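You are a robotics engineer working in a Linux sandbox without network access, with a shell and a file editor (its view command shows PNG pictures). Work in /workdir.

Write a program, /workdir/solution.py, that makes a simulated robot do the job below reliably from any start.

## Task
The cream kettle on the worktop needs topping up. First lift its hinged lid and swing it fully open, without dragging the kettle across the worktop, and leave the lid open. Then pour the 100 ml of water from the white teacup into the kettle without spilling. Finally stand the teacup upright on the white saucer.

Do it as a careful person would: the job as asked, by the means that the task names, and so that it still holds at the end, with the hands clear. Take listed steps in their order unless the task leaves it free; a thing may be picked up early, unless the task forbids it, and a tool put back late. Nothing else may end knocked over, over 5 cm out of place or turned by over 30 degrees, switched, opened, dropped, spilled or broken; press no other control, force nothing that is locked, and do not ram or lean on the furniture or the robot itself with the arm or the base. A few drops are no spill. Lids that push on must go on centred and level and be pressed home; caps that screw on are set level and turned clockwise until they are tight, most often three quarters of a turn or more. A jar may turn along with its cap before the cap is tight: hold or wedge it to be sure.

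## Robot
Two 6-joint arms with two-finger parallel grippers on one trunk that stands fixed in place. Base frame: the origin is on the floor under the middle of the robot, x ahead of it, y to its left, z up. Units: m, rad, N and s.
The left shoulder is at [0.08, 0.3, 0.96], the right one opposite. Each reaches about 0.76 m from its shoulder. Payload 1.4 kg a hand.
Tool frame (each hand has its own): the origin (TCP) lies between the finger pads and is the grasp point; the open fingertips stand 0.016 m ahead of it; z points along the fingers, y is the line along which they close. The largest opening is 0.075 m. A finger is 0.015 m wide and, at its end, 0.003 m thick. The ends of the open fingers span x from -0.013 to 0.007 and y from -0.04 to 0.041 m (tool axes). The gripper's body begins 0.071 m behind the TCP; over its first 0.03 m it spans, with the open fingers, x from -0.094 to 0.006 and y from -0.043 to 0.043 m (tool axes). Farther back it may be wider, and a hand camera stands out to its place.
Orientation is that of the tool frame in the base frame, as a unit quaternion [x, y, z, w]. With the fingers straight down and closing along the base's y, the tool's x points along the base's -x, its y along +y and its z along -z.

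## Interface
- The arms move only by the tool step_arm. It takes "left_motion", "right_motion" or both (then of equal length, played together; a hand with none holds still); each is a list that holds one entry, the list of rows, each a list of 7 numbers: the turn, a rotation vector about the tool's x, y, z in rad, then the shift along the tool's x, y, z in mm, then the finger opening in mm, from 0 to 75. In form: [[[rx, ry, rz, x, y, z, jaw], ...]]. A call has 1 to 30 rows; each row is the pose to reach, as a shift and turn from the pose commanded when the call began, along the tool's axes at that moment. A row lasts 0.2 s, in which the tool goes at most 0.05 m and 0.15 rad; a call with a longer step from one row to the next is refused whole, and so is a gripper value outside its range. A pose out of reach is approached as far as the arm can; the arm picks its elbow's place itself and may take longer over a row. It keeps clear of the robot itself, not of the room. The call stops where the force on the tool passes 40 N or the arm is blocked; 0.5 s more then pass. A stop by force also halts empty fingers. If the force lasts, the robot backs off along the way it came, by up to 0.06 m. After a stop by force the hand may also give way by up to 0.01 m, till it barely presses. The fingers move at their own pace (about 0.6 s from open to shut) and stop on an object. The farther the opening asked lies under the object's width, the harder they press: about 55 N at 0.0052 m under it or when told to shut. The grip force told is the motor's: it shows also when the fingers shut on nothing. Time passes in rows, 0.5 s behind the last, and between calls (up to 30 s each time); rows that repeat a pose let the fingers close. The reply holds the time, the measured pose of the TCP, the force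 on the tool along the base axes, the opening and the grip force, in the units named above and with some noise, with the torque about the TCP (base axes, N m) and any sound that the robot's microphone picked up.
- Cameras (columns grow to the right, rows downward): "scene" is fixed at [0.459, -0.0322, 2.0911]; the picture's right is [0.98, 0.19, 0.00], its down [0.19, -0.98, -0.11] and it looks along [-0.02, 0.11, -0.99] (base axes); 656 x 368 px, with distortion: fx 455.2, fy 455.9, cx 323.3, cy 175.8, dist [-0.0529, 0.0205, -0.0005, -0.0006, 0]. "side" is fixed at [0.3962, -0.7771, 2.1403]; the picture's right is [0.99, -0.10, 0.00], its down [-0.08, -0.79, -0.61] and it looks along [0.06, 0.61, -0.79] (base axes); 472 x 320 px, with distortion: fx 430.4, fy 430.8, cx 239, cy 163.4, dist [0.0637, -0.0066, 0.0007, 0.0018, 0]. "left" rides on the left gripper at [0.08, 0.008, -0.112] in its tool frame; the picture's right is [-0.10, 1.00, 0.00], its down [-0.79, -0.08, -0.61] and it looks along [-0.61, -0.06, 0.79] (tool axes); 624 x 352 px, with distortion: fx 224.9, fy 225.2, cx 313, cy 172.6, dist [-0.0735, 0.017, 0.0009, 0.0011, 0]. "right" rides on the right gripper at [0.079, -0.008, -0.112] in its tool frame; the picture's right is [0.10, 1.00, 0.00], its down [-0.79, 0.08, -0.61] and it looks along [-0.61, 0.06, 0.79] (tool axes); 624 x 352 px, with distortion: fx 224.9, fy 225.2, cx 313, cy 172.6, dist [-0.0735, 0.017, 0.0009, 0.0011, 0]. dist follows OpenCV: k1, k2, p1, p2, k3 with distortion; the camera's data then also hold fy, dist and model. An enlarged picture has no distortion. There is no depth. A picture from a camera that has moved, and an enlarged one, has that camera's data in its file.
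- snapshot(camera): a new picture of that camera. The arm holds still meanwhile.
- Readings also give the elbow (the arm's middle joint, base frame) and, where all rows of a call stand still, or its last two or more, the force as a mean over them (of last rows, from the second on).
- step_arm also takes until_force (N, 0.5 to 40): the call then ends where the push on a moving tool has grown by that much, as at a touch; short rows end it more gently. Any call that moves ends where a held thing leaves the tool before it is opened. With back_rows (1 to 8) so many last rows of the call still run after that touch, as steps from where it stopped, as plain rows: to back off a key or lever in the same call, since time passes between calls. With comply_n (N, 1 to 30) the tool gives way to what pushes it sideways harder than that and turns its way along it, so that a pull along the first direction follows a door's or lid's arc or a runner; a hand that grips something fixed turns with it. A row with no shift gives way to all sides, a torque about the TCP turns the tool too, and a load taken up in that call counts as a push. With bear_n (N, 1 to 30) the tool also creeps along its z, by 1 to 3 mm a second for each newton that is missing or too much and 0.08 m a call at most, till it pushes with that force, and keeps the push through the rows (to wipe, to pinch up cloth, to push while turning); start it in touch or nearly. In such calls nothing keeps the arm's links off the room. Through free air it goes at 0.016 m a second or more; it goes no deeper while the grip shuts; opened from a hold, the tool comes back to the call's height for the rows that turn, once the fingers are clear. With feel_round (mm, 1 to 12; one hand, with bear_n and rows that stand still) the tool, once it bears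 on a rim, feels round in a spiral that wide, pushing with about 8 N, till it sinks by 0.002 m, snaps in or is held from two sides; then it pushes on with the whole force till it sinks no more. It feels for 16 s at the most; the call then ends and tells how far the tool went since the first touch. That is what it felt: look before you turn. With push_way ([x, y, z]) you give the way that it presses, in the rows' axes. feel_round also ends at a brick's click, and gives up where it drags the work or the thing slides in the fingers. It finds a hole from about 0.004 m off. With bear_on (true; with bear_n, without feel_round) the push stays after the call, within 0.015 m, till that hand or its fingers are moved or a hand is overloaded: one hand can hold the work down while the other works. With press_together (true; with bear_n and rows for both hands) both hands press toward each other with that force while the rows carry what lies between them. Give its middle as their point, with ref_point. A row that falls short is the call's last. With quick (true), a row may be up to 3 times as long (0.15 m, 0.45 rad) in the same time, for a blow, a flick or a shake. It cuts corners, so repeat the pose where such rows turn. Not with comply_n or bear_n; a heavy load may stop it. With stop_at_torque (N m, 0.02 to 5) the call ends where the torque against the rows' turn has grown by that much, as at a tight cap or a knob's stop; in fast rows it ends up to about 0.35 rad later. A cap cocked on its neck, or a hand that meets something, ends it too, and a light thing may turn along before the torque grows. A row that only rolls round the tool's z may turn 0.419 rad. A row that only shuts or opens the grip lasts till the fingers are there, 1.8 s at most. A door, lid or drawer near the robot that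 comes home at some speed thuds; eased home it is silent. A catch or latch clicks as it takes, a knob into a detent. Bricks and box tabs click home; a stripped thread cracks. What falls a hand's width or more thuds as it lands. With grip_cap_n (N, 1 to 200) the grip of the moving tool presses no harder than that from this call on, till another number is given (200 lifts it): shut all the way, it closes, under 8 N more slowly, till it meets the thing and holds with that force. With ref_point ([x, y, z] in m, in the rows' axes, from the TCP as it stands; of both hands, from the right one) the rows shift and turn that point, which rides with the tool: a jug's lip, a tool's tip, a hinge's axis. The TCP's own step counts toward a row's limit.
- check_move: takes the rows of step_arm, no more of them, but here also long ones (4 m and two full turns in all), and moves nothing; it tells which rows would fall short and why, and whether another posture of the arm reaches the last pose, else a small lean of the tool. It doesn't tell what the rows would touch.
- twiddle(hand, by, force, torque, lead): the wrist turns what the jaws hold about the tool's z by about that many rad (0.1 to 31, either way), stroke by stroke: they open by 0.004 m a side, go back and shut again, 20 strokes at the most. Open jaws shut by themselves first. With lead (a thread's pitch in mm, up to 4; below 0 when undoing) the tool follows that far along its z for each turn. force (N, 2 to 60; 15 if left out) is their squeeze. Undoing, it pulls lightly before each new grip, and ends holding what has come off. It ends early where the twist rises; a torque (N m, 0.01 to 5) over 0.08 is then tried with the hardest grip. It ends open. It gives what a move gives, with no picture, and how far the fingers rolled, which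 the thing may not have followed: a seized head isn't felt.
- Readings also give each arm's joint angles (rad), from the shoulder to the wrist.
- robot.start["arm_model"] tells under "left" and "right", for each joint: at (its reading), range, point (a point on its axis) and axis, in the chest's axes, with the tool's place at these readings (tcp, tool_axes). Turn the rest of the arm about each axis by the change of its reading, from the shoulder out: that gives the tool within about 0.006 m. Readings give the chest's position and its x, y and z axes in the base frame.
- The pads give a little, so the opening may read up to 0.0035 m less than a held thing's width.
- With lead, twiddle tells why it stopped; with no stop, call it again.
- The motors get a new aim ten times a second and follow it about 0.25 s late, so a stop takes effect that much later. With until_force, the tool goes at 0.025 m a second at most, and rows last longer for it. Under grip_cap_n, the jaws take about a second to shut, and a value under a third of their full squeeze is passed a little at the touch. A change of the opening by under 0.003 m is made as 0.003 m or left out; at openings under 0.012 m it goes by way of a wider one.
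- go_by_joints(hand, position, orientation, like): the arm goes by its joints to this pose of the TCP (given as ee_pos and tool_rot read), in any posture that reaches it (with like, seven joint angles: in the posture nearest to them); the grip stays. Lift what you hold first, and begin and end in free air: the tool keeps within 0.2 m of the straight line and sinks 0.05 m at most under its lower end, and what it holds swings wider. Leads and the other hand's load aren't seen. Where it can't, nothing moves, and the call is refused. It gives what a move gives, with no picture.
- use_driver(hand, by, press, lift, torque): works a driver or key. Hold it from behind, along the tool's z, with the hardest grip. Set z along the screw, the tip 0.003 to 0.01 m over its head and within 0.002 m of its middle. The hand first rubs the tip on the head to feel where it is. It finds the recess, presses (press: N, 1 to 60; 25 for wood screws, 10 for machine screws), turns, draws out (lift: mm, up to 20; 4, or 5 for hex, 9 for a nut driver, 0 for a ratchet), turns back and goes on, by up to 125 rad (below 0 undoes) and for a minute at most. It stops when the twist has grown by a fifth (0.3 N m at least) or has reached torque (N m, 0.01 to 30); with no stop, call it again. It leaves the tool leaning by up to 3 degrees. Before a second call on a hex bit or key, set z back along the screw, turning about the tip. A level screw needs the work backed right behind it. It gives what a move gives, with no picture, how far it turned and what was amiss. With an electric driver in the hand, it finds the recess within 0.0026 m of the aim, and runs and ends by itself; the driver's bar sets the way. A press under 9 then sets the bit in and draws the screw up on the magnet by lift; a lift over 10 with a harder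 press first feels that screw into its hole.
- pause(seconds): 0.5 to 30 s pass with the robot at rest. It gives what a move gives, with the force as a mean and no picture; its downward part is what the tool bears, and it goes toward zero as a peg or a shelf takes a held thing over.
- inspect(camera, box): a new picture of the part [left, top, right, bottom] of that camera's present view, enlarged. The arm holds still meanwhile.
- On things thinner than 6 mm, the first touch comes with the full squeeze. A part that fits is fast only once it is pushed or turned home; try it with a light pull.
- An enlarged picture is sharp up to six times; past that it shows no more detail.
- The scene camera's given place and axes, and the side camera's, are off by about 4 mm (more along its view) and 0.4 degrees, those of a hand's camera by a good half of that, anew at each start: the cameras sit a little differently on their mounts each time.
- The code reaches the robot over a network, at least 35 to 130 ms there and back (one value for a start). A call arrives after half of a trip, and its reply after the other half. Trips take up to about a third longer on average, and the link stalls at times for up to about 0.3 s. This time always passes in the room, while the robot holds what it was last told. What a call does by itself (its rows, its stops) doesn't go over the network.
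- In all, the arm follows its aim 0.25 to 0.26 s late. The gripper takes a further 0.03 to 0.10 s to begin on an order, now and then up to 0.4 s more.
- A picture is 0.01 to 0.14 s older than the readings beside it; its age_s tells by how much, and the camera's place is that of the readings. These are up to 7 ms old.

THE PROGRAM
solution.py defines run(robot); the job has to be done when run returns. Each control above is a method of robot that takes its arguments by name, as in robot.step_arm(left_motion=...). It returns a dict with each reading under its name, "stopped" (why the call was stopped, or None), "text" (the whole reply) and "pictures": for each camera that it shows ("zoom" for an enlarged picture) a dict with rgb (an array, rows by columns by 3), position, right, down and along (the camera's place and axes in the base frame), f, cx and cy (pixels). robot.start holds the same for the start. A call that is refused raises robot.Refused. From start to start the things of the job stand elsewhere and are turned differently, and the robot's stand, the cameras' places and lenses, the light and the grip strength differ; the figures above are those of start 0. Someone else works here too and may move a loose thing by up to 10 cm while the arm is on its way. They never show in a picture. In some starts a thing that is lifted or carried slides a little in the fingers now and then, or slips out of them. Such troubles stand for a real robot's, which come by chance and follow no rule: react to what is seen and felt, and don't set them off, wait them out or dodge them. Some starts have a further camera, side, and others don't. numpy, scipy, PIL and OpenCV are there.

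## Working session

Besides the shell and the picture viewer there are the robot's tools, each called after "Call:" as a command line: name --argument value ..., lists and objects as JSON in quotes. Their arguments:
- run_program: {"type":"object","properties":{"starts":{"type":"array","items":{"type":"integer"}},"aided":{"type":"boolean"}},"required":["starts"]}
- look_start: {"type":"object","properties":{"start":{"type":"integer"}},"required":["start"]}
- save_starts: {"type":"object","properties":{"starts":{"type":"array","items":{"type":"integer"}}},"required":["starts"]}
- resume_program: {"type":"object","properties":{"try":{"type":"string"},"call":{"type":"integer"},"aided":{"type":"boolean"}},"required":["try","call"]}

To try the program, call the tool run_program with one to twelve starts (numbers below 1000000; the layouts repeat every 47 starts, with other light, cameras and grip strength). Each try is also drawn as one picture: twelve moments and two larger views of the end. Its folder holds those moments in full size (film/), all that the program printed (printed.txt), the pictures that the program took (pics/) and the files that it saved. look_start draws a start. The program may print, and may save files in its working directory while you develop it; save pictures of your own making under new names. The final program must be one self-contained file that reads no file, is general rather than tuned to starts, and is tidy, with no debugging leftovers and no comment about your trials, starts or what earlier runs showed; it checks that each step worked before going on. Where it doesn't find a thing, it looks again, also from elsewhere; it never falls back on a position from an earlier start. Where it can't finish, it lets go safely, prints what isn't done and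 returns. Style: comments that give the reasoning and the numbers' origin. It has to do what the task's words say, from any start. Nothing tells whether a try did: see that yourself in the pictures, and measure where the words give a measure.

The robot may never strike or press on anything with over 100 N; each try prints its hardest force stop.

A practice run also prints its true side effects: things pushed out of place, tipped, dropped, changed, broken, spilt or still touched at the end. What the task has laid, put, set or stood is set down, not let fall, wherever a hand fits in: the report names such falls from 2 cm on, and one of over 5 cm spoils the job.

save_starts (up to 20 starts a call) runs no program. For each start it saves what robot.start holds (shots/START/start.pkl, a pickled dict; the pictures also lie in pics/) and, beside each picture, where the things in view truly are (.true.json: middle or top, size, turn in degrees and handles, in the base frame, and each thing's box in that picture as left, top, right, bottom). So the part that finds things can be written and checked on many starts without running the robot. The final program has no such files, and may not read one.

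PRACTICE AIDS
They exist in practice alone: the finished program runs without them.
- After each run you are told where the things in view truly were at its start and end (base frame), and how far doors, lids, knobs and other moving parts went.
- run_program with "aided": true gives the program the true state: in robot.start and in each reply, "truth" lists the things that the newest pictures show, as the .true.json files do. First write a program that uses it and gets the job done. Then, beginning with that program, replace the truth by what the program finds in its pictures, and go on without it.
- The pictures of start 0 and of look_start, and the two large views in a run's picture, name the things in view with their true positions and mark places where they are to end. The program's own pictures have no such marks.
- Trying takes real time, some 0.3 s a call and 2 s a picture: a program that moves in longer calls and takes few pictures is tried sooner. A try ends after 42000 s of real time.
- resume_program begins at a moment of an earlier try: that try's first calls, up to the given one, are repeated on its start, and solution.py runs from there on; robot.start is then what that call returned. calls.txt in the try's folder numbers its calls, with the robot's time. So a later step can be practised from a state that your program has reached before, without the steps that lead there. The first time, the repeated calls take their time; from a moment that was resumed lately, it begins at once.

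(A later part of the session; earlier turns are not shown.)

```bash
cd /workdir && cat src/b_sight.py
```

```text
# ---------------------------------------------------------------------------- seeing
# A thing is drawn as convex parts: (frame it rides on, tone, points). Its outline in a picture is
# where the tone changes, and a fit moves that outline onto the picture's edges. PLAIN parts (the
# shiny spout and inside) and HIDDEN ones (the robot) only cover what lies behind them.

DARK, CREAM, WHITE, PLAIN, HIDDEN = 1, 2, 3, 4, 5


def model_parts():
    """For each thing, its round parts and those that tell how it is turned."""
    dome = turned(LID_PROFILE)
    cut = dome[:, 0] < LID_FRONT
    dome[cut, 2] = np.minimum(dome[cut, 2], 0.2005)
    dome[cut, 0] = LID_FRONT
    head = turned([(0.009, -KNOB_HALF), (KNOB_R, -0.002), (KNOB_R, 0.002), (0.009, KNOB_HALF)], 24, KNOB)
    stem = turned([(0.005, -0.014), (0.005, -KNOB_HALF)], 12, KNOB)
    paddle = block((-0.0127, 0.0127), (-0.0127, 0.0127), (-0.002, 0.002)) @ rot(Z, -SWITCH_YAW) + SWITCH
    spout = np.array([SPOUT_TIP, [LID_FRONT, 0.04, KETTLE_TOP], [LID_FRONT, -0.04, KETTLE_TOP], [-0.06, 0, 0.17]])
    body = turned([(0.0776, KETTLE_FOOT), (0.0771, 0.03), (0.0687, 0.11), (KETTLE_TOP_R, KETTLE_TOP)])
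    foot = turned([(KETTLE_FOOT_R - 0.0004, 0.0), (KETTLE_FOOT_R, KETTLE_FOOT)])
    saucer = turned([(0.04, 0.0), (SAUCER_R, SAUCER_TOP - 0.0015), (SAUCER_R, SAUCER_TOP - 0.0005)], 64)
    cup_bar = [CUP_HANDLE_R, CUP_HANDLE_HALF_WIDTH, CUP_HANDLE_R]
    round_parts = {"kettle": [("kettle", DARK, foot), ("kettle", CREAM, body), ("lid", DARK, dome)],
                   "cup": [("cup", WHITE, turned(CUP_PROFILE))],
                   "saucer": [("saucer", WHITE, saucer)]}
    mouth = turned([(0.052, KETTLE_TOP + 0.0005)])
    others = {"kettle": [("kettle", PLAIN, spout), ("kettle", PLAIN, mouth), ("kettle", DARK, paddle),
                         ("lid", DARK, head), ("lid", DARK, stem)]
              + [("kettle", DARK, rod(a, b, KETTLE_HANDLE_R)) for a, b in zip(KETTLE_HANDLE, KETTLE_HANDLE[1:])],
              "cup": [("handle", WHITE, rod(a, b, cup_bar)) for a, b in zip(CUP_HANDLE, CUP_HANDLE[1:])],
              "saucer": []}
    return round_parts, {thing: round_parts[thing] + others[thing] for thing in others}


ROUND_PARTS, PARTS = model_parts()
FITTING = {"kettle": "lid", "cup": "handle"}       # parts that ride on frames of their own


def gripper_parts(jaw):
    """The gripper's convex parts in its tool frame, as measured in pictures."""
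    parts = [block((-0.094, 0.006), (-0.043, 0.043), (-0.085, -0.062)),
             rod(np.array([-0.044, 0, -0.1]), np.array([-0.044, 0, -0.17]), 0.03)]
    for s in (1, -1):
        finger = np.concatenate([block((-0.009, 0.007), (0.0, 0.003), (0.017,)),
                                 block((-0.094, 0.007), (0.0, 0.026), (-0.05, -0.066))])
        parts.append((finger + [0, jaw / 2, 0]) * [1, s, 1])
    return parts


class Picture:
    """One picture with its camera's data and the readings of that moment."""

    def __init__(self, camera, data, joints, jaws):
        self.camera, self.joints, self.jaws = camera, joints, jaws
        self.pose = frame(np.array([data["right"], data["down"], data["along"]]).T, data["position"])
        self.focal = np.array([data["f"], data.get("fy", data["f"])])
        self.centre = np.array([data["cx"], data["cy"]])
        self.dist = np.asarray(data.get("dist", np.zeros(5)), float)
        self.lab = cv2.cvtColor(np.asarray(data["rgb"], np.float32) / 255, cv2.COLOR_RGB2Lab)
        self.size = np.array(self.lab.shape[1::-1])
        # Worktop and walls fill most of any view, and the dark parts have under half their lightness.
        light = cv2.GaussianBlur(self.lab[..., 0], (0, 0), 0.8)
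        self.paleness = np.clip((light / np.percentile(light, 80) - 0.5) / 0.2, 0, 1)[..., None]
        self.slopes = {}

    def pixels(self, pose, points):
        """Where points appear with the camera at pose (OpenCV's lens model), and their depth."""
        local = (points - pose[:3, 3]) @ pose[:3, :3]
        xy = local[..., :2] / np.maximum(local[..., 2:], 0.01)
        x, y = xy[..., 0], xy[..., 1]
        k1, k2, p1, p2, k3 = self.dist
        r2 = np.minimum(x * x + y * y, 4.0)     # the polynomial holds only within the field of view
        gain = 1 + r2 * (k1 + r2 * (k2 + r2 * k3))
        bent = np.stack([x * gain + 2 * p1 * x * y + p2 * (r2 + 2 * x * x),
                         y * gain + 2 * p2 * x * y + p1 * (r2 + 2 * y * y)], -1)
        return bent * self.focal + self.centre, local[..., 2]

    def inside(self, uv, border=3):
        return ((uv >= border) & (uv <= self.size - 1 - border)).all(-1)

    def at(self, image, uv):
        """An image's values at uv, interpolated."""
        flat = uv.reshape(-1, 2).astype(np.float32)
        count = len(flat)
        flat = np.resize(flat, (count // 1024 + 1, 1024, 2))    # remap takes maps of limited width
        values = cv2.remap(image, flat, None, cv2.INTER_LINEAR, borderMode=cv2.BORDER_REPLICATE)
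        return values.reshape(-1, image.shape[2])[:count].reshape(uv.shape[:-1] + image.shape[2:])

    def slope(self, blur):
        """Gradients of lightness and of yellowness, in units of the picture's own grain."""
        if blur not in self.slopes:
            layers = []
            for channel, least in ((0, 0.12), (2, 0.1)):
                smooth = cv2.GaussianBlur(self.lab[..., channel], (0, 0), blur)
                pair = np.stack(np.gradient(smooth)[::-1], -1)
                layers.append(pair / max(2 * np.percentile(np.abs(pair), 40), least / blur))
            self.slopes[blur] = np.concatenate(layers, -1).astype(np.float32)
        return self.slopes[blur]

    def edge(self, uv, normal, tone, blur):
        """Strength of the edge that a part of this tone would make at uv, less what runs across it."""
        g = self.at(self.slope(blur), uv)
        light = g[..., 0] * normal[..., 0] + g[..., 1] * normal[..., 1]
        yellow = g[..., 2] * normal[..., 0] + g[..., 3] * normal[..., 1]
        across = np.abs(g[..., 0] * normal[..., 1] - g[..., 1] * normal[..., 0])
        strength = np.where(tone == DARK, (light - across) / 4,
                            np.where(tone == CREAM, -yellow, np.abs(light) - 2 * across))
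        return np.maximum(strength, 0)

    def shade_fits(self, uv, normal, tone, blur):
        """From 0 to 1: whether it is as dark or as pale just inside the outline as the tone asks."""
        pale = self.at(self.paleness, uv - (1 + blur) * normal)[..., 0]
        return np.where(tone == DARK, 1 - 0.8 * pale, 0.2 + 0.8 * pale)

    def agreement(self, uv, normal, tone, blur):
        """From 0 to 1 for each outline point; capped, so that one hard edge can't outvote the rest."""
        strength = self.edge(uv, normal, tone, blur)
        return strength / (strength + 2.0) * self.shade_fits(uv, normal, tone, blur) * self.inside(uv)


class Outline:
    """The visible outline of some parts: the frame each point rides on, its place there, its look."""

    def __init__(self, picture, camera, frames, parts, hidden=(), spacing=4.0):
        layers = [(name, tone, points, carry(frames[name], points)) for name, tone, points in parts]
        layers += [("", HIDDEN, None, points) for points in hidden]
        eye = camera[:3, 3]

        def distance(layer):
            # Parts stacked on one axis hide each other in the order of their height from the eye.
            points = layer[3]
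            level = np.clip(eye[2], points[:, 2].min(), points[:, 2].max())
            return np.linalg.norm(np.r_[points[:, :2].mean(0), level] - eye)

        layers.sort(key=distance, reverse=True)
        labels = np.full(picture.size[::-1], -1, np.int16)
        drawn = []
        for index, (name, tone, points, world) in enumerate(layers):
            uv, depth = picture.pixels(camera, world)
            ahead = depth > 0.015
            if ahead.sum() < 3 or (tone != HIDDEN and not ahead.all()):
                continue
            uv = np.clip(uv[ahead], -2000, 2000)
            hull = cv2.convexHull(uv.astype(np.float32), returnPoints=False)[:, 0]
            cv2.fillConvexPoly(labels, np.round(uv[hull] * 8).astype(np.int32), index, shift=3)
            if tone >= PLAIN:
                cv2.polylines(labels, [np.round(uv[hull]).astype(np.int32)], True, index, 4)
                continue
            ends = np.r_[hull, hull[0]]
            run = np.r_[0, np.cumsum(np.linalg.norm(np.diff(uv[ends], axis=0), axis=1))]
            steps = np.arange(0, run[-1], max(spacing, run[-1] / 150))
            local = np.stack([np.interp(steps, run, points[ends, k]) for k in range(3)], -1)
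            way = unit(np.diff(uv[ends], axis=0))[np.searchsorted(run, steps, "right") - 1]
            drawn.append((index, name, tone, local, np.stack([way[:, 1], -way[:, 0]], -1)))

        self.labels, self.size = labels, picture.size
        self.tones = np.array([layer[1] for layer in layers] + [0])
        self.owners = np.array([layer[0] for layer in layers] + [""])
        columns = [(np.zeros(0, "U6"), np.zeros(0, int), np.zeros((0, 3)), np.zeros((0, 2)))]
        for index, name, tone, local, normal in drawn:
            uv = picture.pixels(camera, carry(frames[name], local))[0]
            within, beyond = self.label(uv - 1.5 * normal), self.label(uv + 2 * normal)
            behind = self.tones[beyond]
            shows = picture.inside(uv) & (within == index) & (behind < PLAIN)
            shows &= (behind != tone) | ((tone == WHITE) & (self.owners[beyond] != name))
            shows &= behind != DARK
            count = shows.sum()
            columns.append((np.full(count, name), np.full(count, tone), local[shows], normal[shows]))
        self.rides, self.tone, self.local, self.normal = (np.concatenate(c) for c in zip(*columns))

    def label(self, uv):
        spot = np.clip(np.round(uv).astype(int), 0, self.size - 1)
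        return self.labels[spot[..., 1], spot[..., 0]]

    def of(self, thing):
        return (self.rides == thing) | (self.rides == FITTING.get(thing))

    def points(self, frames):
        world = np.empty_like(self.local)
        for name in set(self.rides):
            mine = self.rides == name
            world[mine] = carry(frames[name], self.local[mine])
        return world


CHANCE = 0.2


def six(across, up, lean, turn):
    """Spreads of a pose: level shift, upward shift, lean and turn about the upright."""
    return np.array([across, across, up, lean, lean, turn])


class Sight:
    """An iterated Kalman filter over the things' poses and the errors of the arms and cameras."""

    # Constant joint offsets, a shift at the arm's foot and one at the tool, and the elbow's sag
    # explain the hands' true poses to about 2 mm and 0.35 degrees; "play" stands for the rest and
    # fades as the arm moves on. The cameras' spreads are those that the robot's description gives.
    PLAY = deg([0.15, 0.15, 0.2, 0.3, 0.3, 0.3])
    ARM_SPREADS = {"joints": deg([0.8, 1.0, 2.2, 3.5, 2.2, 3.0]), "foot": np.full(3, 0.012),
                   "tool": np.full(3, 0.004), "sag": deg([1.0]), "play": PLAY,
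                   "mount": six(0.0015, 0.002, deg(0.25), deg(0.25))}
    FIXED_CAMERA = six(0.004, 0.007, deg(0.4), deg(0.4))

    def __init__(self):
        spreads = {thing: np.full(6, 1e-4) for thing in PARTS}
        spreads["lid"] = np.array([1e-3])
        spreads.update({camera: self.FIXED_CAMERA for camera in ("scene", "side")})
        spreads.update({(hand, k): v for hand in SIDE for k, v in self.ARM_SPREADS.items()})
        ends = np.cumsum([len(v) for v in spreads.values()])
        self.slot = {k: np.arange(e - len(v), e) for (k, v), e in zip(spreads.items(), ends)}
        self.mean = np.zeros(ends[-1])
        self.cov = np.diag(np.concatenate(list(spreads.values())) ** 2)
        self.base = {}          # the pose from which each known thing's six numbers count
        self.holder = None      # the hand whose tool frame carries the cup's base pose
        self.seen_at = {}
        self.random = np.random.default_rng(0)

    # ---- what is known

    def reset(self, key, spread, value=0.0):
        i = self.slot[key]
        self.cov[i, :] = self.cov[:, i] = 0.0
        self.cov[i, i], self.mean[i] = np.square(spread), value

    def loosen(self, key, spread):
        i = self.slot[key]
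        self.cov[i, i] += np.square(spread)

    def put(self, thing, pose, spread, holder=None):
        self.base[thing] = pose
        self.reset(thing, np.maximum(spread, 1e-4))
        if thing == "cup":
            self.holder = holder

    def spread(self, key):
        return np.sqrt(self.cov.diagonal()[self.slot[key]])

    @property
    def lid(self):
        return float(self.mean[self.slot["lid"]][0])

    def pose(self, thing, x=None):
        """A thing's pose in the base frame; for a held cup, in the holder's tool frame."""
        return self.base[thing] @ small_pose((self.mean if x is None else x)[self.slot[thing]])

    def offsets(self, hand, q, x):
        # The sag goes with the forearm's lever about the elbow.
        error = x[self.slot[hand, "joints"]] + x[self.slot[hand, "play"]] + np.zeros_like(q)
        error[..., 2] += x[self.slot[hand, "sag"]][0] * np.sin(q[..., 1] + q[..., 2] - FOREARM_BEND)
        return error

    def arm(self, hand, q, x=None):
        """Like forward(), but where the arm truly is at these joint readings."""
        x = self.mean if x is None else x
        tool, joints, axis = forward(hand, q + self.offsets(hand, q, x))
        foot = x[self.slot[hand, "foot"]]
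        return shift(foot) @ tool @ shift(x[self.slot[hand, "tool"]]), joints + foot, axis

    def readings_for(self, hand, T):
        """Like solve(), but the joint readings at which the tool truly has these poses."""
        x = self.mean
        q = solve(hand, shift(-x[self.slot[hand, "foot"]]) @ T @ shift(-x[self.slot[hand, "tool"]]))
        readings = q[0] - self.offsets(hand, q[0], x)
        room = np.minimum(readings - JOINT_LOW, JOINT_HIGH - readings).min(-1)
        return readings, np.minimum(np.minimum(room, q[1]), readings[..., 2] - FOREARM_BEND - LEAST_ELBOW)

    def frames(self, joints, x=None):
        x = self.mean if x is None else x
        frames = {thing: self.pose(thing, x) for thing in self.base}
        if "kettle" in frames:
            frames["lid"] = frames["kettle"] @ lid_swing(x[self.slot["lid"]][0])
        if self.holder:
            frames["cup"] = self.arm(self.holder, joints[self.holder], x)[0] @ frames["cup"]
        return dict(frames, handle=frames.get("cup"))

    def camera(self, picture, x=None):
        x, name = self.mean if x is None else x, picture.camera
        if name not in SIDE:
            return picture.pose @ small_pose(x[self.slot[name]])
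        q = picture.joints[name]
        mount = inverse(forward(name, q)[0]) @ picture.pose @ small_pose(x[self.slot[name, "mount"]])
        return self.arm(name, q, x)[0] @ mount

    def robot_parts(self, picture):
        parts = []
        for hand in SIDE:
            tool, joints, _ = self.arm(hand, picture.joints[hand])
            parts += [carry(tool, part) for part in gripper_parts(picture.jaws[hand])]
            if hand != picture.camera:
                parts += [rod(a, b, 0.045) for a, b in zip(joints, joints[1:])]
        return parts

    # ---- fitting

    def fade_play(self, picture):
        for hand in SIDE:
            q, i = picture.joints[hand], self.slot[hand, "play"]
            kept = np.exp(-np.linalg.norm(q - self.seen_at.get(hand, q)) / 0.8)
            self.mean[i] *= kept
            self.cov[i, :] *= kept
            self.cov[:, i] *= kept
            self.cov[i, i] += (1 - kept ** 2) * self.PLAY ** 2
            self.seen_at[hand] = q

    def fit(self, picture, things):
        """Fit these things to a picture. Gives the new mean and covariance, and for each thing the
        share of its visible outline that lies on edges, with that outline's length in pixels."""
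        self.fade_play(picture)
        named = list(things) + [FITTING[thing] for thing in things if thing in FITTING]
        keys = [key for key in named + [picture.camera] if key in self.slot]
        for hand in sorted({picture.camera, self.holder if "cup" in things else None} & set(SIDE)):
            keys += [(hand, k) for k in self.ARM_SPREADS]
        active = np.concatenate([self.slot[k] for k in keys])
        prior = self.cov[np.ix_(active, active)]
        stiffness = np.linalg.inv(prior)
        gain = self.cov[:, active] @ stiffness
        hidden = self.robot_parts(picture)
        parts = [p for thing in things for p in PARTS[thing]]
        parts += [(n, PLAIN, p) for thing in self.base if thing not in things for n, _, p in PARTS[thing]]

        def linearise(change, spacing):
            x = self.mean + gain @ change
            outline = Outline(picture, self.camera(picture, x), self.frames(picture.joints, x), parts, hidden, spacing)

            def where(x):
                return picture.pixels(self.camera(picture, x), outline.points(self.frames(picture.joints, x)))

            uv, depth = where(x)
            slopes = [(where(x + 1e-5 * (np.arange(len(x)) == i))[0] - uv) / 1e-5 for i in active]
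            return outline, uv, picture.focal[0] / np.maximum(depth, 0.02) / 1000, np.stack(slopes, -1)

        # Coarse to fine: random draws from what is still possible, scored on blurred edges.
        change, cloud, nothing = np.zeros(len(active)), prior, (self.mean, self.cov, {t: (0.0, 0) for t in named})
        for blur, draws in ((4.0, 4000), (2.5, 2000), (1.5, 1000), (1.0, 600)):
            outline, uv, _, J = linearise(change, 6.0)
            if len(uv) < 10:
                return nothing
            tried = self.random.standard_normal((draws, len(active))) @ np.linalg.cholesky(cloud).T
            tried[0] = 0.0
            moved = uv + (tried @ J.reshape(-1, len(active)).T).reshape(draws, -1, 2)
            cost = (((change + tried) @ stiffness) * (change + tried)).sum(1)
            score = picture.agreement(moved, outline.normal, outline.tone, blur).sum(1)
            along = np.einsum("pi,pij->pj", outline.normal, J)
            pinned = np.linalg.inv(stiffness + 2 * along.T @ along / len(uv) / blur ** 2)
            # Only the part of the best draw that shows in the picture is kept; the rest is chance.
            shows = along.T @ along
            change = np.linalg.solve(stiffness + shows, shows @ (change + tried[np.argmax(score - 0.1 * cost)]))
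            cloud = (pinned + pinned.T) / 2

        # Then Gauss-Newton on the nearest edge along each point's normal. A point is good to half
        # a pixel or half a millimetre, and the errors of neighbouring points go together.
        for reach in (4.0, 3.0, 2.0, 2.0):
            outline, uv, per_mm, J = linearise(change, 4.0)
            if len(uv) < 10:
                return nothing
            noise = np.maximum(0.6, 0.5 * per_mm)
            offsets = noise[:, None] * np.linspace(-1.5, 1.5, 25) * reach
            normal, tone = outline.normal[:, None], outline.tone[:, None]
            strength = picture.edge(uv[:, None] + offsets[..., None] * normal, normal, tone, 0.8)
            peak = strength.argmax(1)
            miss = offsets[np.arange(len(uv)), peak]
            found = (peak > 0) & (peak < 24) & (strength.max(1) > 1.5)
            found &= picture.shade_fits(uv, outline.normal, outline.tone, 1.0) > 0.3
            along = np.einsum("pi,pij->pj", outline.normal, J)
            step = np.zeros(len(active))
            for _ in range(4):
                weight = found / (1 + ((miss - along @ step) / noise) ** 2) / noise ** 2 / 6
                information = stiffness + along.T @ (weight[:, None] * along)
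                step = np.linalg.solve(information, along.T @ (weight * miss) - stiffness @ change)
            change = change + step
        found &= np.abs(miss - along @ step) < 2 * noise
        cov = self.cov - gain @ (prior - np.linalg.inv(information)) @ gain.T
        support = {t: (found[outline.of(t)].sum() / max(outline.of(t).sum(), 1), 4 * outline.of(t).sum())
                   for t in named}
        self.last = (outline, found)
        return self.mean + gain @ change, (cov + cov.T) / 2, support

    # ---- searching

    def water(self, picture, places):
        """How much greener (Lab units) than its rim the inside of a cup at these places looks:
        3 to 6 with water in it, about 0 without. It needs a view from well above."""
        camera = self.camera(picture)
        inside, rim = (picture.at(picture.lab, picture.pixels(camera, places[:, None] + turned([ring], 12))[0])
                       for ring in ((0.012, 0.045), (CUP_R, CUP_TOP)))
        return np.median(rim[..., 1], 1) - np.median(inside[..., 1], 1)

    def handle_marks(self, picture, turns):
        """For each of these turns of the cup about its axis, by how many pixels more of its handle's
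        outline lies on edges than would by chance."""
        camera, frames, hidden = self.camera(picture), self.frames(picture.joints), self.robot_parts(picture)
        if "kettle" in frames:
            hidden += [carry(frames[name], points) for name, _, points in PARTS["kettle"]]
        marks = []
        for turn in turns:
            frames["handle"] = frames["cup"] @ frame(rot(Z, turn))
            outline = Outline(picture, camera, frames, PARTS["cup"], hidden, 2.0)
            mine = outline.rides == "handle"
            uv, normal = picture.pixels(camera, outline.points(frames)[mine])[0], outline.normal[mine]
            votes = picture.agreement(uv + np.array([-1.5, 0, 1.5])[:, None, None] * normal, normal, WHITE, 1.2)
            marks.append(2.0 * (votes.max(0) - CHANCE).sum())
        return np.array(marks)

    def front_edge(self, picture):
        """x of the worktop's front edge: the first line across a view from above on the way from the
        things to the robot. The worktop's grain makes steps of up to 2 Lab units, the edge 9 or more."""
        nearest = min(self.pose(thing)[0, 3] for thing in self.base)
        xs, ys = np.arange(nearest, nearest - 0.4, -0.002), np.arange(-0.3, 0.3, 0.005)
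        uv = picture.pixels(self.camera(picture), block(xs, ys, (WORKTOP,)))[0].reshape(len(xs), len(ys), 2)
        lab = cv2.blur(picture.at(picture.lab, uv), (5, 1))
        steps = np.median(np.linalg.norm(lab[4:] - lab[:-4], axis=-1) * picture.inside(uv[4:]), axis=1)
        first = np.argmax(steps > 4.0)
        return xs[2 + first + np.argmax(steps[first:first + 4])] if steps[first] > 4.0 else None

    def search(self, picture, thing, low, high, count=3, full=False):
        """The likeliest poses of a standing thing between two corners, best first, with scores."""
        camera, frames = self.camera(picture), self.frames(picture.joints)
        hidden = self.robot_parts(picture)
        hidden += [carry(frames[n], p) for other in self.base if other != thing and other != "saucer"
                   for n, _, p in PARTS[other]]

        def scores(x, y, yaw, parts, shifts, blur):
            pose = standing(x, y, yaw)
            own = {thing: pose, "handle": pose, "lid": pose @ lid_swing(self.lid)}
            outline = Outline(picture, camera, own, parts, (), 4.0)
            if len(outline.local) < 10:
                return np.zeros(len(shifts))
            pick = np.linspace(0, len(outline.local) - 1, min(len(outline.local), 200)).astype(int)
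            uv = picture.pixels(camera, outline.points(own)[pick] + shifts[:, None])[0]
            seen = picture.inside(uv) & (cover.label(uv) < 0)
            votes = picture.agreement(uv, outline.normal[pick], outline.tone[pick], blur) * seen
            # What is hidden neither counts for a place nor fully against it.
            share = votes.sum(1) / (0.5 * seen.sum(1) + 0.5 * len(pick))
            if full and picture.camera not in SIDE:
                share *= np.clip(self.water(picture, shifts + [x, y, WORKTOP]) / 2.0, 0.4, 1.0)
            return share

        cover = Outline(picture, camera, {}, [], hidden)
        middle = np.r_[(np.asarray(low) + high) / 2, WORKTOP]
        per_m = picture.focal[0] / np.linalg.norm(middle - camera[:3, 3])
        pace, tile = 0.003, 0.12
        blur = float(np.clip(np.round(per_m * pace * 0.6, 1), 1.0, 3.0))
        round_parts = [p for p in ROUND_PARTS[thing] if p[0] != "lid" or self.lid < deg(10)]
        shifts = block(*[np.arange(-tile / 2, tile / 2, pace)] * 2, (0.0,))
        spots, marks = [], []
        for x, y in zip(*grid(*(np.arange(a + tile / 2, b + tile / 2, tile) for a, b in zip(low, high)))):
            spots.append(shifts[:, :2] + [x, y])
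            marks.append(scores(x, y, 0.0, round_parts, shifts, blur))
        spots, marks = np.concatenate(spots), np.concatenate(marks)
        marks[(spots > high).any(1)] = 0.0
        results = []
        near = block(*[np.arange(-0.006, 0.0061, 0.0015)] * 2, (0.0,))
        yaws = deg(np.arange(0, 360, 6)) if len(PARTS[thing]) > 1 else [0.0]
        for _ in range(count):
            spot = spots[marks.argmax()]
            marks[np.linalg.norm(spots - spot, axis=1) < 0.025] = 0.0
            table = np.array([scores(*spot, yaw, PARTS[thing], near, blur) for yaw in yaws])
            i, j = np.unravel_index(table.argmax(), table.shape)
            results.append((table[i, j], standing(*(spot + near[j, :2]), yaws[i])))
        return sorted(results, key=lambda result: -result[0])
```

```bash
cd /workdir && cat src/c_room.py src/d_l_lid_plans.py
```

```text
# ---------------------------------------------------------------------------- clearances

def hand_balls(jaw):
    """The hand as balls (x, y, z, radius) in its tool frame; the fingers' balls come first."""
    fingers = []
    for z, back, thick in ((0.0145, -0.008, 0.003), (0.005, -0.019, 0.006), (-0.008, -0.032, 0.010),
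                           (-0.026, -0.05, 0.015), (-0.043, -0.075, 0.021), (-0.055, -0.094, 0.025)):
        r = thick / 2
        for x in np.linspace(back + r, 0.006 - r, 3 if z > -0.03 else 4):
            fingers += [(x, s * (jaw / 2 + r), z, r) for s in (1, -1)]
    rail = [(x, y, -0.074, 0.014) for x in (-0.082, -0.044, -0.006) for y in (-0.032, 0.0, 0.032)]
    motors = [(-0.044, 0, z, 0.033) for z in (-0.1, -0.135, -0.166)] + [(-0.08, 0, -0.097, 0.018)]
    camera = [(0.087, 0, -0.12, 0.019)] + [(x, 0, -0.12, 0.009) for x in (0.0, 0.02, 0.04, 0.06)]
    return np.array(fingers + rail + motors + camera)


def cup_balls():
    """The cup as balls (x, y, z, radius) in its own frame."""
    wall = turned([(r - 0.003, np.clip(z, 0.003, CUP_TOP - 0.003)) for r, z in CUP_PROFILE[::2] + CUP_PROFILE[-1:]], 14)
    return np.r_[np.c_[wall, np.full(len(wall), 0.003)], np.c_[CUP_HANDLE, np.full(len(CUP_HANDLE), 0.006)]]


CUP_BALLS = cup_balls()


def arm_balls(joints, axis):
    """Centres and radii of balls that cover the links, from what forward() gives."""
    mix = np.array([[0.5, 0.5, 0, 0], [0, 1, 0, 0], [0, 0.75, 0.25, 0], [0, 0.5, 0.5, 0], [0, 0.25, 0.75, 0],
                    [0, 0, 1, 0], [0, 0, 0, 1]])
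    centres = mix @ joints
    centres[..., -1, :] += 0.05 * axis      # the last wrist motor stands out along its axis
    return centres, np.array([0.045, 0.06, 0.06, 0.052, 0.045, 0.046, 0.04])


def to_bars(points, corners):
    """Distance from points to a chain of straight bars."""
    distance = np.inf
    for a, b in zip(corners, corners[1:]):
        share = np.clip((points - a) @ (b - a) / ((b - a) @ (b - a)), 0, 1)
        distance = np.minimum(distance, np.linalg.norm(points - a - share[..., None] * (b - a), axis=-1))
    return distance


def to_corner(a, b):
    """Distance to the region where both a and b are negative."""
    return np.hypot(np.maximum(a, 0), np.maximum(b, 0)) + np.minimum(np.maximum(a, b), 0)


def to_kettle(p):
    r, z = np.hypot(p[..., 0], p[..., 1]), p[..., 2]
    wall = np.interp(z, [0.03, KETTLE_TOP], [KETTLE_FOOT_R, KETTLE_TOP_R])
    spout = to_corner(to_bars(p, np.array([[-0.045, 0, 0.16], [-0.066, 0, 0.197]])) - 0.018, z - SPOUT_TIP[2])
    return np.minimum.reduce([to_corner(r - wall, z - KETTLE_TOP), spout,
                              to_bars(p, KETTLE_HANDLE[[0, 1, 3, 4, 6, 7]]) - KETTLE_HANDLE_R - 0.002,
                              to_bars(p, np.array([SWITCH * [0.6, 0.6, 1], SWITCH])) - 0.025])


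def to_lid(p):
    r = np.hypot(p[..., 0], p[..., 1])
    top = np.interp(r, *np.array(LID_PROFILE[:0:-1]).T)
    return to_corner(np.maximum(r - LID_R, LID_FRONT - p[..., 0]), np.maximum(p[..., 2] - top, KETTLE_TOP - p[..., 2]))


def to_knob(p):
    p = p - KNOB
    return to_corner(np.hypot(p[..., 0], p[..., 1]) - KNOB_R, np.abs(p[..., 2] + 0.005) - KNOB_HALF - 0.005)


def to_cup(p):
    wall = np.interp(p[..., 2], *np.array(CUP_PROFILE).T[::-1])
    return to_corner(np.hypot(p[..., 0], p[..., 1]) - wall, np.maximum(p[..., 2] - CUP_TOP, -p[..., 2]))


def to_cup_handle(p):
    return to_bars(p, CUP_HANDLE[[0, 1, 2, 3, 5]]) - CUP_HANDLE_HALF_WIDTH


def to_saucer(p):
    return to_corner(np.hypot(p[..., 0], p[..., 1]) - SAUCER_R, p[..., 2] - SAUCER_TOP)


def to_hand(p, jaw):
    """The same shape as hand_balls(), with the gap between the fingers counted as solid."""
    x, y, z = p[..., 0], np.abs(p[..., 1]), p[..., 2]
    side = np.maximum(np.maximum(x - 0.007, -0.096 - x), (1.237 * (z - 0.0145) - 0.008 - x) / 1.59)
    fingers = to_corner(np.maximum(side, np.maximum(z - 0.017, -0.088 - z)),
                        y - jaw / 2 - np.clip(0.003 + 0.317 * (0.0145 - z), 0.003, 0.026))
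    rail = to_corner(np.abs(x + 0.044) - 0.052, to_corner(y - 0.046, np.abs(z + 0.074) - 0.014))
    return np.minimum.reduce([fingers, rail, to_bars(p, np.array([[-0.044, 0, -0.1], [-0.044, 0, -0.166]])) - 0.035,
                              to_bars(p, np.array([[0, 0, -0.12], [0.087, 0, -0.12]])) - 0.019])


def other(hand):
    return "left" if hand == "right" else "right"


class Room:
    """What one arm has to keep clear of: the fittings, the things where they stand, the other arm."""

    # The fittings were measured in the fixed cameras' pictures, from the worktop's front edge:
    # the wall cupboard's handles begin 0.25 m behind it at a height of 1.45 m, bottles stand from
    # 0.46 m behind it, the kettle's base (23 mm high) from 0.19 m behind it on the right, and the
    # coffee machine from 0.23 m behind it and well right of the saucer.

    def __init__(self, sight, hand, edge, other_joints, other_jaw=JAW_OPEN, lid=None):
        self.sight, self.hand, self.edge = sight, hand, edge
        tool, self.other_links, axis = sight.arm(other(hand), other_joints)
        self.into_other, self.other_jaw = inverse(tool), other_jaw
        self.other_motor = self.other_links[-1] + 0.05 * axis
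        self.poses = {thing: sight.pose(thing) for thing in sight.base if thing != "cup" or not sight.holder}
        self.lid = sight.lid if lid is None else lid

    def distance(self, points, skip=(), lid=None):
        """Distance from points (..., n, 3) to the nearest obstacle not named in skip."""
        x, y, z = np.moveaxis(points, -1, 0)
        found = [to_corner(self.edge + 0.24 - x, 1.445 - z), self.edge + 0.46 - x,
                 np.hypot(x, y) - 0.07, to_bars(points, self.other_links) - 0.055,
                 np.linalg.norm(points - self.other_motor, axis=-1) - 0.04,
                 to_hand(carry(self.into_other, points), self.other_jaw)]
        if "worktop" not in skip:
            found.append(to_corner(self.edge - 0.015 - x, z - WORKTOP))
        if "base" not in skip:
            found.append(to_corner(np.maximum(self.edge + 0.18 - x, y + 0.12), z - WORKTOP - 0.025))
        local = {thing: carry(inverse(pose), points) for thing, pose in self.poses.items()}
        if "kettle" in local:
            on_lid = carry(inverse(lid_swing(self.lid if lid is None else lid)), local["kettle"])
            found += [measure(p) for name, measure, p in (("kettle", to_kettle, local["kettle"]), ("lid", to_lid, on_lid),
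                                                          ("knob", to_knob, on_lid)) if name not in skip]
        if "cup" in local:
            found += [measure(local["cup"]) for name, measure in (("cup", to_cup), ("cup handle", to_cup_handle))
                      if name not in skip]
        if "saucer" in local:
            found.append(to_corner(self.edge + 0.22 - x, np.maximum(y - self.poses["saucer"][1, 3] + 0.19, z - 1.2)))
            if "saucer" not in skip:
                found.append(to_saucer(local["saucer"]))
        return np.minimum.reduce(found)

    def clearance(self, q, jaw, touching=(), cup=None, resting=(), lid=None):
        """Least clearance of the arm at joint readings q (..., 6). The fingers may be at the things
        named in touching. cup is a held cup's pose in the tool frame; it may be at those in resting."""
        tool, joints, axis = self.sight.arm(self.hand, q)
        balls = hand_balls(jaw)
        fingers = np.abs(balls[:, 1]) >= jaw / 2 + balls[:, 3] - 1e-9
        fingers &= balls[:, 2] > -0.05
        centres, radii = arm_balls(joints, axis)
        groups = [(carry(tool, balls[fingers, :3]), balls[fingers, 3], touching),
                  (np.concatenate([carry(tool, balls[~fingers, :3]), centres], -2), np.r_[balls[~fingers, 3], radii], ())]
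        if cup is not None:
            groups.append((carry(tool @ cup, CUP_BALLS[:, :3]), CUP_BALLS[:, 3], resting))
        least = np.minimum.reduce([(self.distance(p, skip, lid) - r).min(-1) for p, r, skip in groups])
        # The camera on its stalk can reach the arm's own links when the wrist is folded.
        lens = carry(tool, np.array([[0.087, 0, -0.12]]))
        return np.minimum(least, (np.linalg.norm(centres[..., :6, :] - lens, axis=-1) - radii[:6]).min(-1) - 0.01)


def between(a, b, count):
    """Poses on the straight way from a to b."""
    share = np.linspace(0, 1, count)[:, None]
    turn = to_vector(b[:3, :3] @ a[:3, :3].T)
    return frame(from_vector(share * turn) @ a[:3, :3], a[:3, 3] + share * (b[:3, 3] - a[:3, 3]))


def gap(a, b):
    """Distance and angle between poses."""
    cosine = ((a[..., :3, :3] * b[..., :3, :3]).sum((-1, -2)) - 1) / 2
    return np.linalg.norm(a[..., :3, 3] - b[..., :3, 3], axis=-1), np.arccos(np.clip(cosine, -1, 1))


def rate(room, poses, jaw, **how):
    """Joint readings for tool poses (..., 4, 4), the room to the arm's limits and the clearance."""
    q, space = room.sight.readings_for(room.hand, poses)
    clear = np.full(space.shape, -1.0)
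    within = space > 0
    if within.any():
        clear[within] = room.clearance(q[within], jaw, **how)
    return q, space, clear


TRAVEL_GAP = 0.03       # sought on the way: about twice the worst error of tracking and calibration
JOINT_ROOM = 0.04       # kept to the joints' ends, for corrections
JOINT_WEIGHTS = np.array([0.5, 0.5, 0.4, 0.22, 0.2, 0.12])     # m that the hand moves for 1 rad, roughly


def find_route(ends, stations, line, judge):
    """The cheapest joint path between two ends, through a roadmap of stations whose legs are tried
    only when needed. line gives count steps from one station to another; judge gives their joint
    readings, room to the limits and clearance."""
    _, end_space, end_clear = judge(ends)

    def tolls(nodes):
        q, space, clear = judge(nodes)
        toll = 1 + 30 * np.maximum(1 - clear / TRAVEL_GAP, 0) ** 2 + 30 * np.maximum(0.2 - space, 0)
        allowed = (clear > min(0.01, end_clear.min() - 0.003)) & (space >= min(JOINT_ROOM, end_space.min() - 0.02))
        return q, np.where(allowed, toll, np.inf)

    def leg(a, b, length):
        path, toll = tolls(line(a, b, int(length / 0.012) + 3))
        steps = np.linalg.norm(np.diff(path, axis=0) * JOINT_WEIGHTS, axis=1)
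        return path, steps.sum() * toll.mean() + 1e-6 if steps.max() < 0.06 else np.inf

    length = np.linalg.norm(np.diff(judge(ends)[0], axis=0) * JOINT_WEIGHTS)
    path, price = leg(*ends, length)
    if price < 1.3 * length + 0.02:
        return path
    nodes = np.concatenate([ends, stations[np.isfinite(tolls(stations)[1])][:600]])
    q, toll = tolls(nodes)
    lengths = cdist(q * JOINT_WEIGHTS, q * JOINT_WEIGHTS)
    prices = lengths * np.minimum(toll[:, None], toll) + 0.01
    linked = lengths.argsort(1).argsort(1) < np.where(np.arange(len(q)) < 2, 50, 14)[:, None]
    linked[0, 1] = True
    legs, found = {}, None
    for _ in range(250):
        total, before = dijkstra(np.where(linked | linked.T, prices, np.inf), indices=1, return_predecessors=True)
        if not np.isfinite(total[0]):
            break
        chain = [0]
        while chain[-1] != 1:
            chain.append(before[chain[-1]])
        untried = [pair for pair in zip(chain, chain[1:]) if pair not in legs]
        for a, b in untried:
            path, prices[a, b] = leg(nodes[a], nodes[b], lengths[a, b])
            legs[a, b], legs[b, a], prices[b, a] = path, path[::-1], prices[a, b]
        if not untried:
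            found = np.concatenate([legs[pair] for pair in zip(chain, chain[1:])])
            if linked[np.ix_(chain, chain)].all():
                break
            linked[np.ix_(chain, chain)] = True     # look for short cuts
    return found


def scatter(count):
    """Shares of the way and scales for random stations, which lie closer at the ends, where it is tight."""
    random = np.random.default_rng(1)
    share = np.clip(random.uniform(-0.35, 1.35, (count, 1)), 0, 1)
    scale = np.where((share == 0) | (share == 1), random.uniform(0.2, 1.0, (count, 1)), 1.0)
    return share, scale * random.normal(0, 1, (count, 6))


def free_route(room, start, goal, jaw):
    """Joint path of an empty hand."""
    def judge(q):
        space = np.minimum(q - JOINT_LOW, JOINT_HIGH - q).min(-1)
        return q, np.minimum(space, q[:, 2] - FOREARM_BEND - LEAST_ELBOW), room.clearance(q, jaw)

    share, noise = scatter(1200)
    stations = start + share * (goal - start) + noise * [0.25, 0.35, 0.3, 0.3, 0.25, 0.25]
    return find_route(np.array([start, goal]), stations, np.linspace, judge)


def cup_route(room, held, start, goal):
    """Joint path that carries the cup between two poses and tilts it no more than they do."""
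    def judge(cups):
        return rate(room, cups @ inverse(held), PINCH, cup=held)

    # The stations' headings follow the joints, since the shorter way round may be past the wrist's end.
    share, noise = scatter(2400)
    q = judge(np.array([start, goal]))[0]
    swept = forward(room.hand, q[0] + share * (q[1] - q[0]))[0] @ held
    yaws = np.arctan2(swept[:, 1, 0] - swept[:, 0, 1], swept[:, 0, 0] + swept[:, 1, 1]) + 0.35 * noise[:, 3]
    ups = unit(Z + np.maximum(1 - 2 * share, 0) * (start[:3, 2] - Z) + np.maximum(2 * share - 1, 0) * (goal[:3, 2] - Z))
    places = start[:3, 3] + share * (goal[:3, 3] - start[:3, 3]) + noise[:, :3] * [0.09, 0.09, 0.06]
    stations = frame(from_vector(np.cross(Z, ups)) @ rot(Z, yaws), places)
    return find_route(np.array([start, goal]), stations, between, judge)


# ---------------------------------------------------------------------------- choosing how to open the lid
# The lid has a catch that takes more than the kettle weighs, so one hand holds the kettle down while
# the other frees the lid. From there it swings easily, in a grip chosen anew, and it stays up only at
# its stop. Where the knob leaves the arm's reach on the way, the other hand pushes on from underneath.

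PARK = {hand: solve(hand, frame(aim(0.9 * SIDE[hand], 0.8, 0), [0.25, 0.55 * SIDE[hand], 1.12]))[0] for hand in SIDE}
KNOB_JAW, HANDLE_JAW = 0.045, 0.046         # 11 mm to spare on each side
KNOB_IN_HAND = np.array([-0.002, 0.0, 0.005])   # well on the pads, with the fingertips 2 mm or more over the lid
FINGERTIP = np.array([0.003, 0.0, 0.014])
SPOUT_TOP = np.array([-0.065, 0.0, 0.1955])     # where FINGERTIP is when it bears on the middle of the spout
SWING = np.r_[deg([9, 17, 23, 30, 40, 50, 60, 71]), LID_OPEN]
STAND_OFF = 0.055


def ease(space, clear, least=0.004):
    """Worth of a pose, up to 2: more than 0.4 rad and 18 mm to spare are of no further use."""
    worth = np.minimum(space, 0.4) / 0.4 + np.minimum(clear, 0.018) / 0.018
    return np.where((space > JOINT_ROOM) & (clear > least), worth, -np.inf)


def backed(poses, distance):
    return poses @ shift([0, 0, -distance])


def raised(poses, height):
    return shift(height * Z) @ poses


def on_knob(grip, angle):
    """Tool pose in the kettle's frame. A grip is an azimuth, the fingers' tilt to the shut lid, and
    the rate at which that tilt changes as the lid swings, the knob pivoting between the pads."""
    azimuth, tilt, pivot = np.moveaxis(np.asarray(grip), -1, 0)
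    return lid_swing(angle) @ frame(aim(azimuth, tilt + pivot * angle, 0.0), KNOB) @ shift(-KNOB_IN_HAND)


def knob_ease(room, grips, angle):
    """Worth of having the hand in these grips with the lid at this angle."""
    poses, balls = on_knob(grips, angle), hand_balls(2 * KNOB_R)
    worth = ease(*rate(room, room.poses["kettle"] @ poses, KNOB_JAW, touching=("knob", "lid"), lid=angle)[1:])
    over_lid = (to_lid(carry(inverse(lid_swing(angle)) @ poses, balls[:, :3])) - balls[:, 3]).min(-1)
    return np.where(over_lid > 0.001, worth, -np.inf)


def knob_grips(room, pivots):
    """All grips with these pivots that the hand can come to, and their worth so far."""
    grips = np.stack(grid(deg(np.arange(0, 360, 7.5)), deg([52, 62, 72, 80, 87]), pivots), -1)
    worth = ease(*rate(room, room.poses["kettle"] @ backed(on_knob(grips, 0.0), STAND_OFF), KNOB_JAW, lid=0.0)[1:])
    grips, worth = grips[np.isfinite(worth)], worth[np.isfinite(worth)]
    return grips, np.minimum(worth, knob_ease(room, grips, 0.0))


def steepness(grips):
    """The price of steep fingers, which hold less of the knob's rim."""
    return 0.6 * np.maximum(deg(72) - grips[:, 1], 0)


# How to hold the kettle down: its name, the opening on the way, the point of contact in the tool
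# frame, and the force in the kettle's frame for each newton of pull on the knob. The force leans so
# that the kettle's whole foot bears on the worktop, before the catch gives and after.
Hold = namedtuple("Hold", "name jaw point force")
ON_SPOUT = Hold("spout", 0.0, FINGERTIP, np.array([0.19, 0.0, -1.1]))
ON_HANDLE = Hold("handle", HANDLE_JAW, -0.003 * X, np.array([-0.55, 0.0, -1.5]))


def holding_poses():
    """For each hold, tool poses in the kettle's frame, the poses from which they are reached, their worth."""
    azimuth, tilt, roll = grid(deg(np.arange(0, 360, 7.5)), deg([45, 55, 65, 75, 83]), deg([0, -35, 35, -70, 70]))
    spout = frame(aim(azimuth, tilt, roll), SPOUT_TOP) @ shift(-ON_SPOUT.point)
    yield ON_SPOUT, spout, raised(backed(spout, 0.02), 0.025), 1.0 - 0.2 * np.abs(roll)
    # The pads lie flat on the handle's upper bar, as near to the kettle as they can.
    azimuth, tilt, side, x = grid(deg(np.arange(90, 271, 7.5)), deg([35, 45, 55, 65, 75]), [1, -1], [0.088, 0.096, 0.104])
    fingers = aim(azimuth, tilt, 0.0)[..., 2]
    closing = side[:, None] * unit(np.cross(X, fingers))
    bar = np.c_[x, 0 * x, np.interp(x, *KETTLE_HANDLE[:3, ::2].T)]
    handle = frame(np.stack([np.cross(closing, fingers), closing, fingers], -1), bar) @ shift(-ON_HANDLE.point)
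    yield ON_HANDLE, handle, backed(handle, STAND_OFF), 25 * (0.088 - x)


def plan_unlatching(sight, edge):
    """The best pair: the hand and grip for the knob, the other hand's hold, its pose and where that begins."""
    kettle, best, plan = sight.pose("kettle"), -np.inf, None
    for hand in SIDE:
        room, holds = Room(sight, other(hand), edge, PARK[hand]), []
        for hold, poses, starts, worth in holding_poses():
            worth = worth + np.minimum(ease(*rate(room, kettle @ starts, hold.jaw, lid=0.0)[1:]),
                                       ease(*rate(room, kettle @ poses, hold.jaw, lid=deg(6),
                                                  touching=("kettle",) * (hold is ON_SPOUT))[1:]))
            keep = np.argsort(-worth)[:min(np.isfinite(worth).sum(), 150)]
            holds += [(hold, poses[keep], starts[keep], worth[keep])] * (len(keep) > 0)
        room = Room(sight, hand, edge, PARK[other(hand)])
        grips, worth = knob_grips(room, [0.0])
        # Only fingers that come along the hinge can twist the knob, which helps before the catch gives
        # and keeps the lid from flying up after.
        worth = np.minimum(worth, knob_ease(room, grips, deg(9))) - steepness(grips) - 2.5 * np.cos(grips[:, 0]) ** 2
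        for i in np.argsort(-worth):
            if worth[i] + 3.0 <= best:
                break
            poses = on_knob(grips[i], 0.0)
            stops = sight.readings_for(hand, kettle @ np.array([backed(poses, STAND_OFF), poses, on_knob(grips[i], deg(12))]))[0]
            for hold, poses, starts, alone in holds:
                both = np.min([ease(*rate(Room(sight, other(hand), edge, q, KNOB_JAW), kettle @ poses, hold.jaw, lid=0.0,
                                          touching=("kettle",))[1:]) for q in stops], 0) + alone + worth[i] - 2.0
                if both.max() > best:
                    best, k = both.max(), both.argmax()
                    plan = (hand, grips[i], hold, poses[k], starts[k])
    return plan


def under_lid(push, angle):
    """Poses in the kettle's frame at which shut fingers just bear the lid from below. A push is the
    tool's azimuth, tilt and roll, and how far from the hinge and to the side it ends on the lid."""
    azimuth, tilt, roll, last, side = np.moveaxis(np.asarray(push), -1, 0)
    radius = 0.085 + (last - 0.085) * np.clip(angle / LID_OPEN, 0, 1)
    lid, balls = lid_swing(angle), hand_balls(0.0)
    spot = lid @ shift(np.stack([HINGE[0] - radius, side, KETTLE_TOP + 0 * side], -1))
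    poses = frame(aim(azimuth, tilt, roll), spot[..., :3, 3]) @ shift(-FINGERTIP)
    p = carry(inverse(lid) @ poses, balls[:, :3])
    beneath = np.maximum(np.hypot(p[..., 0], p[..., 1]) - LID_R, LID_FRONT - p[..., 0]) < balls[:, 3]
    depth = np.where(beneath, p[..., 2] + balls[:, 3] - KETTLE_TOP, 0.0).max(-1)
    return shift(-depth[..., None] * lid[:3, 2]) @ poses


def plan_push(room, start):
    """The best push that takes the lid over at the angle start, with its worth."""
    kettle = room.poses["kettle"]
    pushes = np.stack(grid(deg(np.arange(-82.5, 83, 7.5)), deg([65, 80, 92, 104]), deg([0, -45, 45, -80, 80]),
                           [0.08, 0.055, 0.035], [0.0, -0.025, 0.025]), -1)
    alone = Room(room.sight, room.hand, room.edge, PARK[other(room.hand)])
    stages = [(alone, angle, 0.0) for angle in np.linspace(LID_OPEN + deg(4), start, 4)]
    worth = np.full(len(pushes), np.inf)
    for where, angle, back in stages + [(room, start - deg(3), 0.0), (room, start - deg(3), STAND_OFF)]:
        pushes, worth = pushes[worth > -np.inf], worth[worth > -np.inf]
        poses = under_lid(pushes, angle)
        here = ease(*rate(where, kettle @ backed(poses, back), 0.0, touching=("lid", "knob"), lid=angle)[1:])
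        # The fingertip, and not an edge farther back, should do the pushing.
        tips = carry(inverse(lid_swing(angle)) @ poses, FINGERTIP[None])[:, 0]
        worth = np.minimum(worth, here - 20 * np.maximum(KETTLE_TOP - tips[:, 2] - 0.006, 0))
        if not np.isfinite(worth).any():
            return -np.inf, None
    worth += 6 * (pushes[:, 3] - 0.08) - 4 * np.abs(pushes[:, 4])
    return worth.max(), pushes[worth.argmax()]


def plan_swing(sight, edge):
    """The best hand and grip to swing the freed lid, how far they get, and the push for the rest."""
    kettle, options = sight.pose("kettle"), []
    for hand in SIDE:
        room = Room(sight, hand, edge, PARK[other(hand)])
        grips, worth = knob_grips(room, np.r_[np.arange(-1.2, 0.1, 0.15), 0.15, 0.35, 0.6])
        for angle in SWING:
            grips, worth = grips[np.isfinite(worth)], worth[np.isfinite(worth)]
            worth = np.minimum(worth, knob_ease(room, grips, angle))
            # Going all the way is worth most; a pivoting grip is less sure.
            total = worth + (2.5 if angle == LID_OPEN else 2.5 * min(angle, 0.7)) - steepness(grips)
            total -= 0.35 * np.abs(grips[:, 2]) * angle
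            for azimuth in np.unique(grips[np.isfinite(total), 0]) if angle > deg(15) else ():
                i = np.argmax(np.where(grips[:, 0] == azimuth, total, -np.inf))
                options.append((total[i], hand, grips[i], angle))

    best, plan = -np.inf, None
    for worth, hand, grip, reach in sorted(options, key=lambda option: -option[0])[:30]:
        if worth <= best:
            break
        push = None
        if reach < LID_OPEN:
            q = sight.readings_for(hand, kettle @ on_knob(grip, reach))[0]
            value, push = plan_push(Room(sight, other(hand), edge, q, KNOB_JAW), reach)
            worth += (value - 2.0) / 2
        if worth > best:
            best, plan = worth, (hand, grip, reach, push)
    return plan
```

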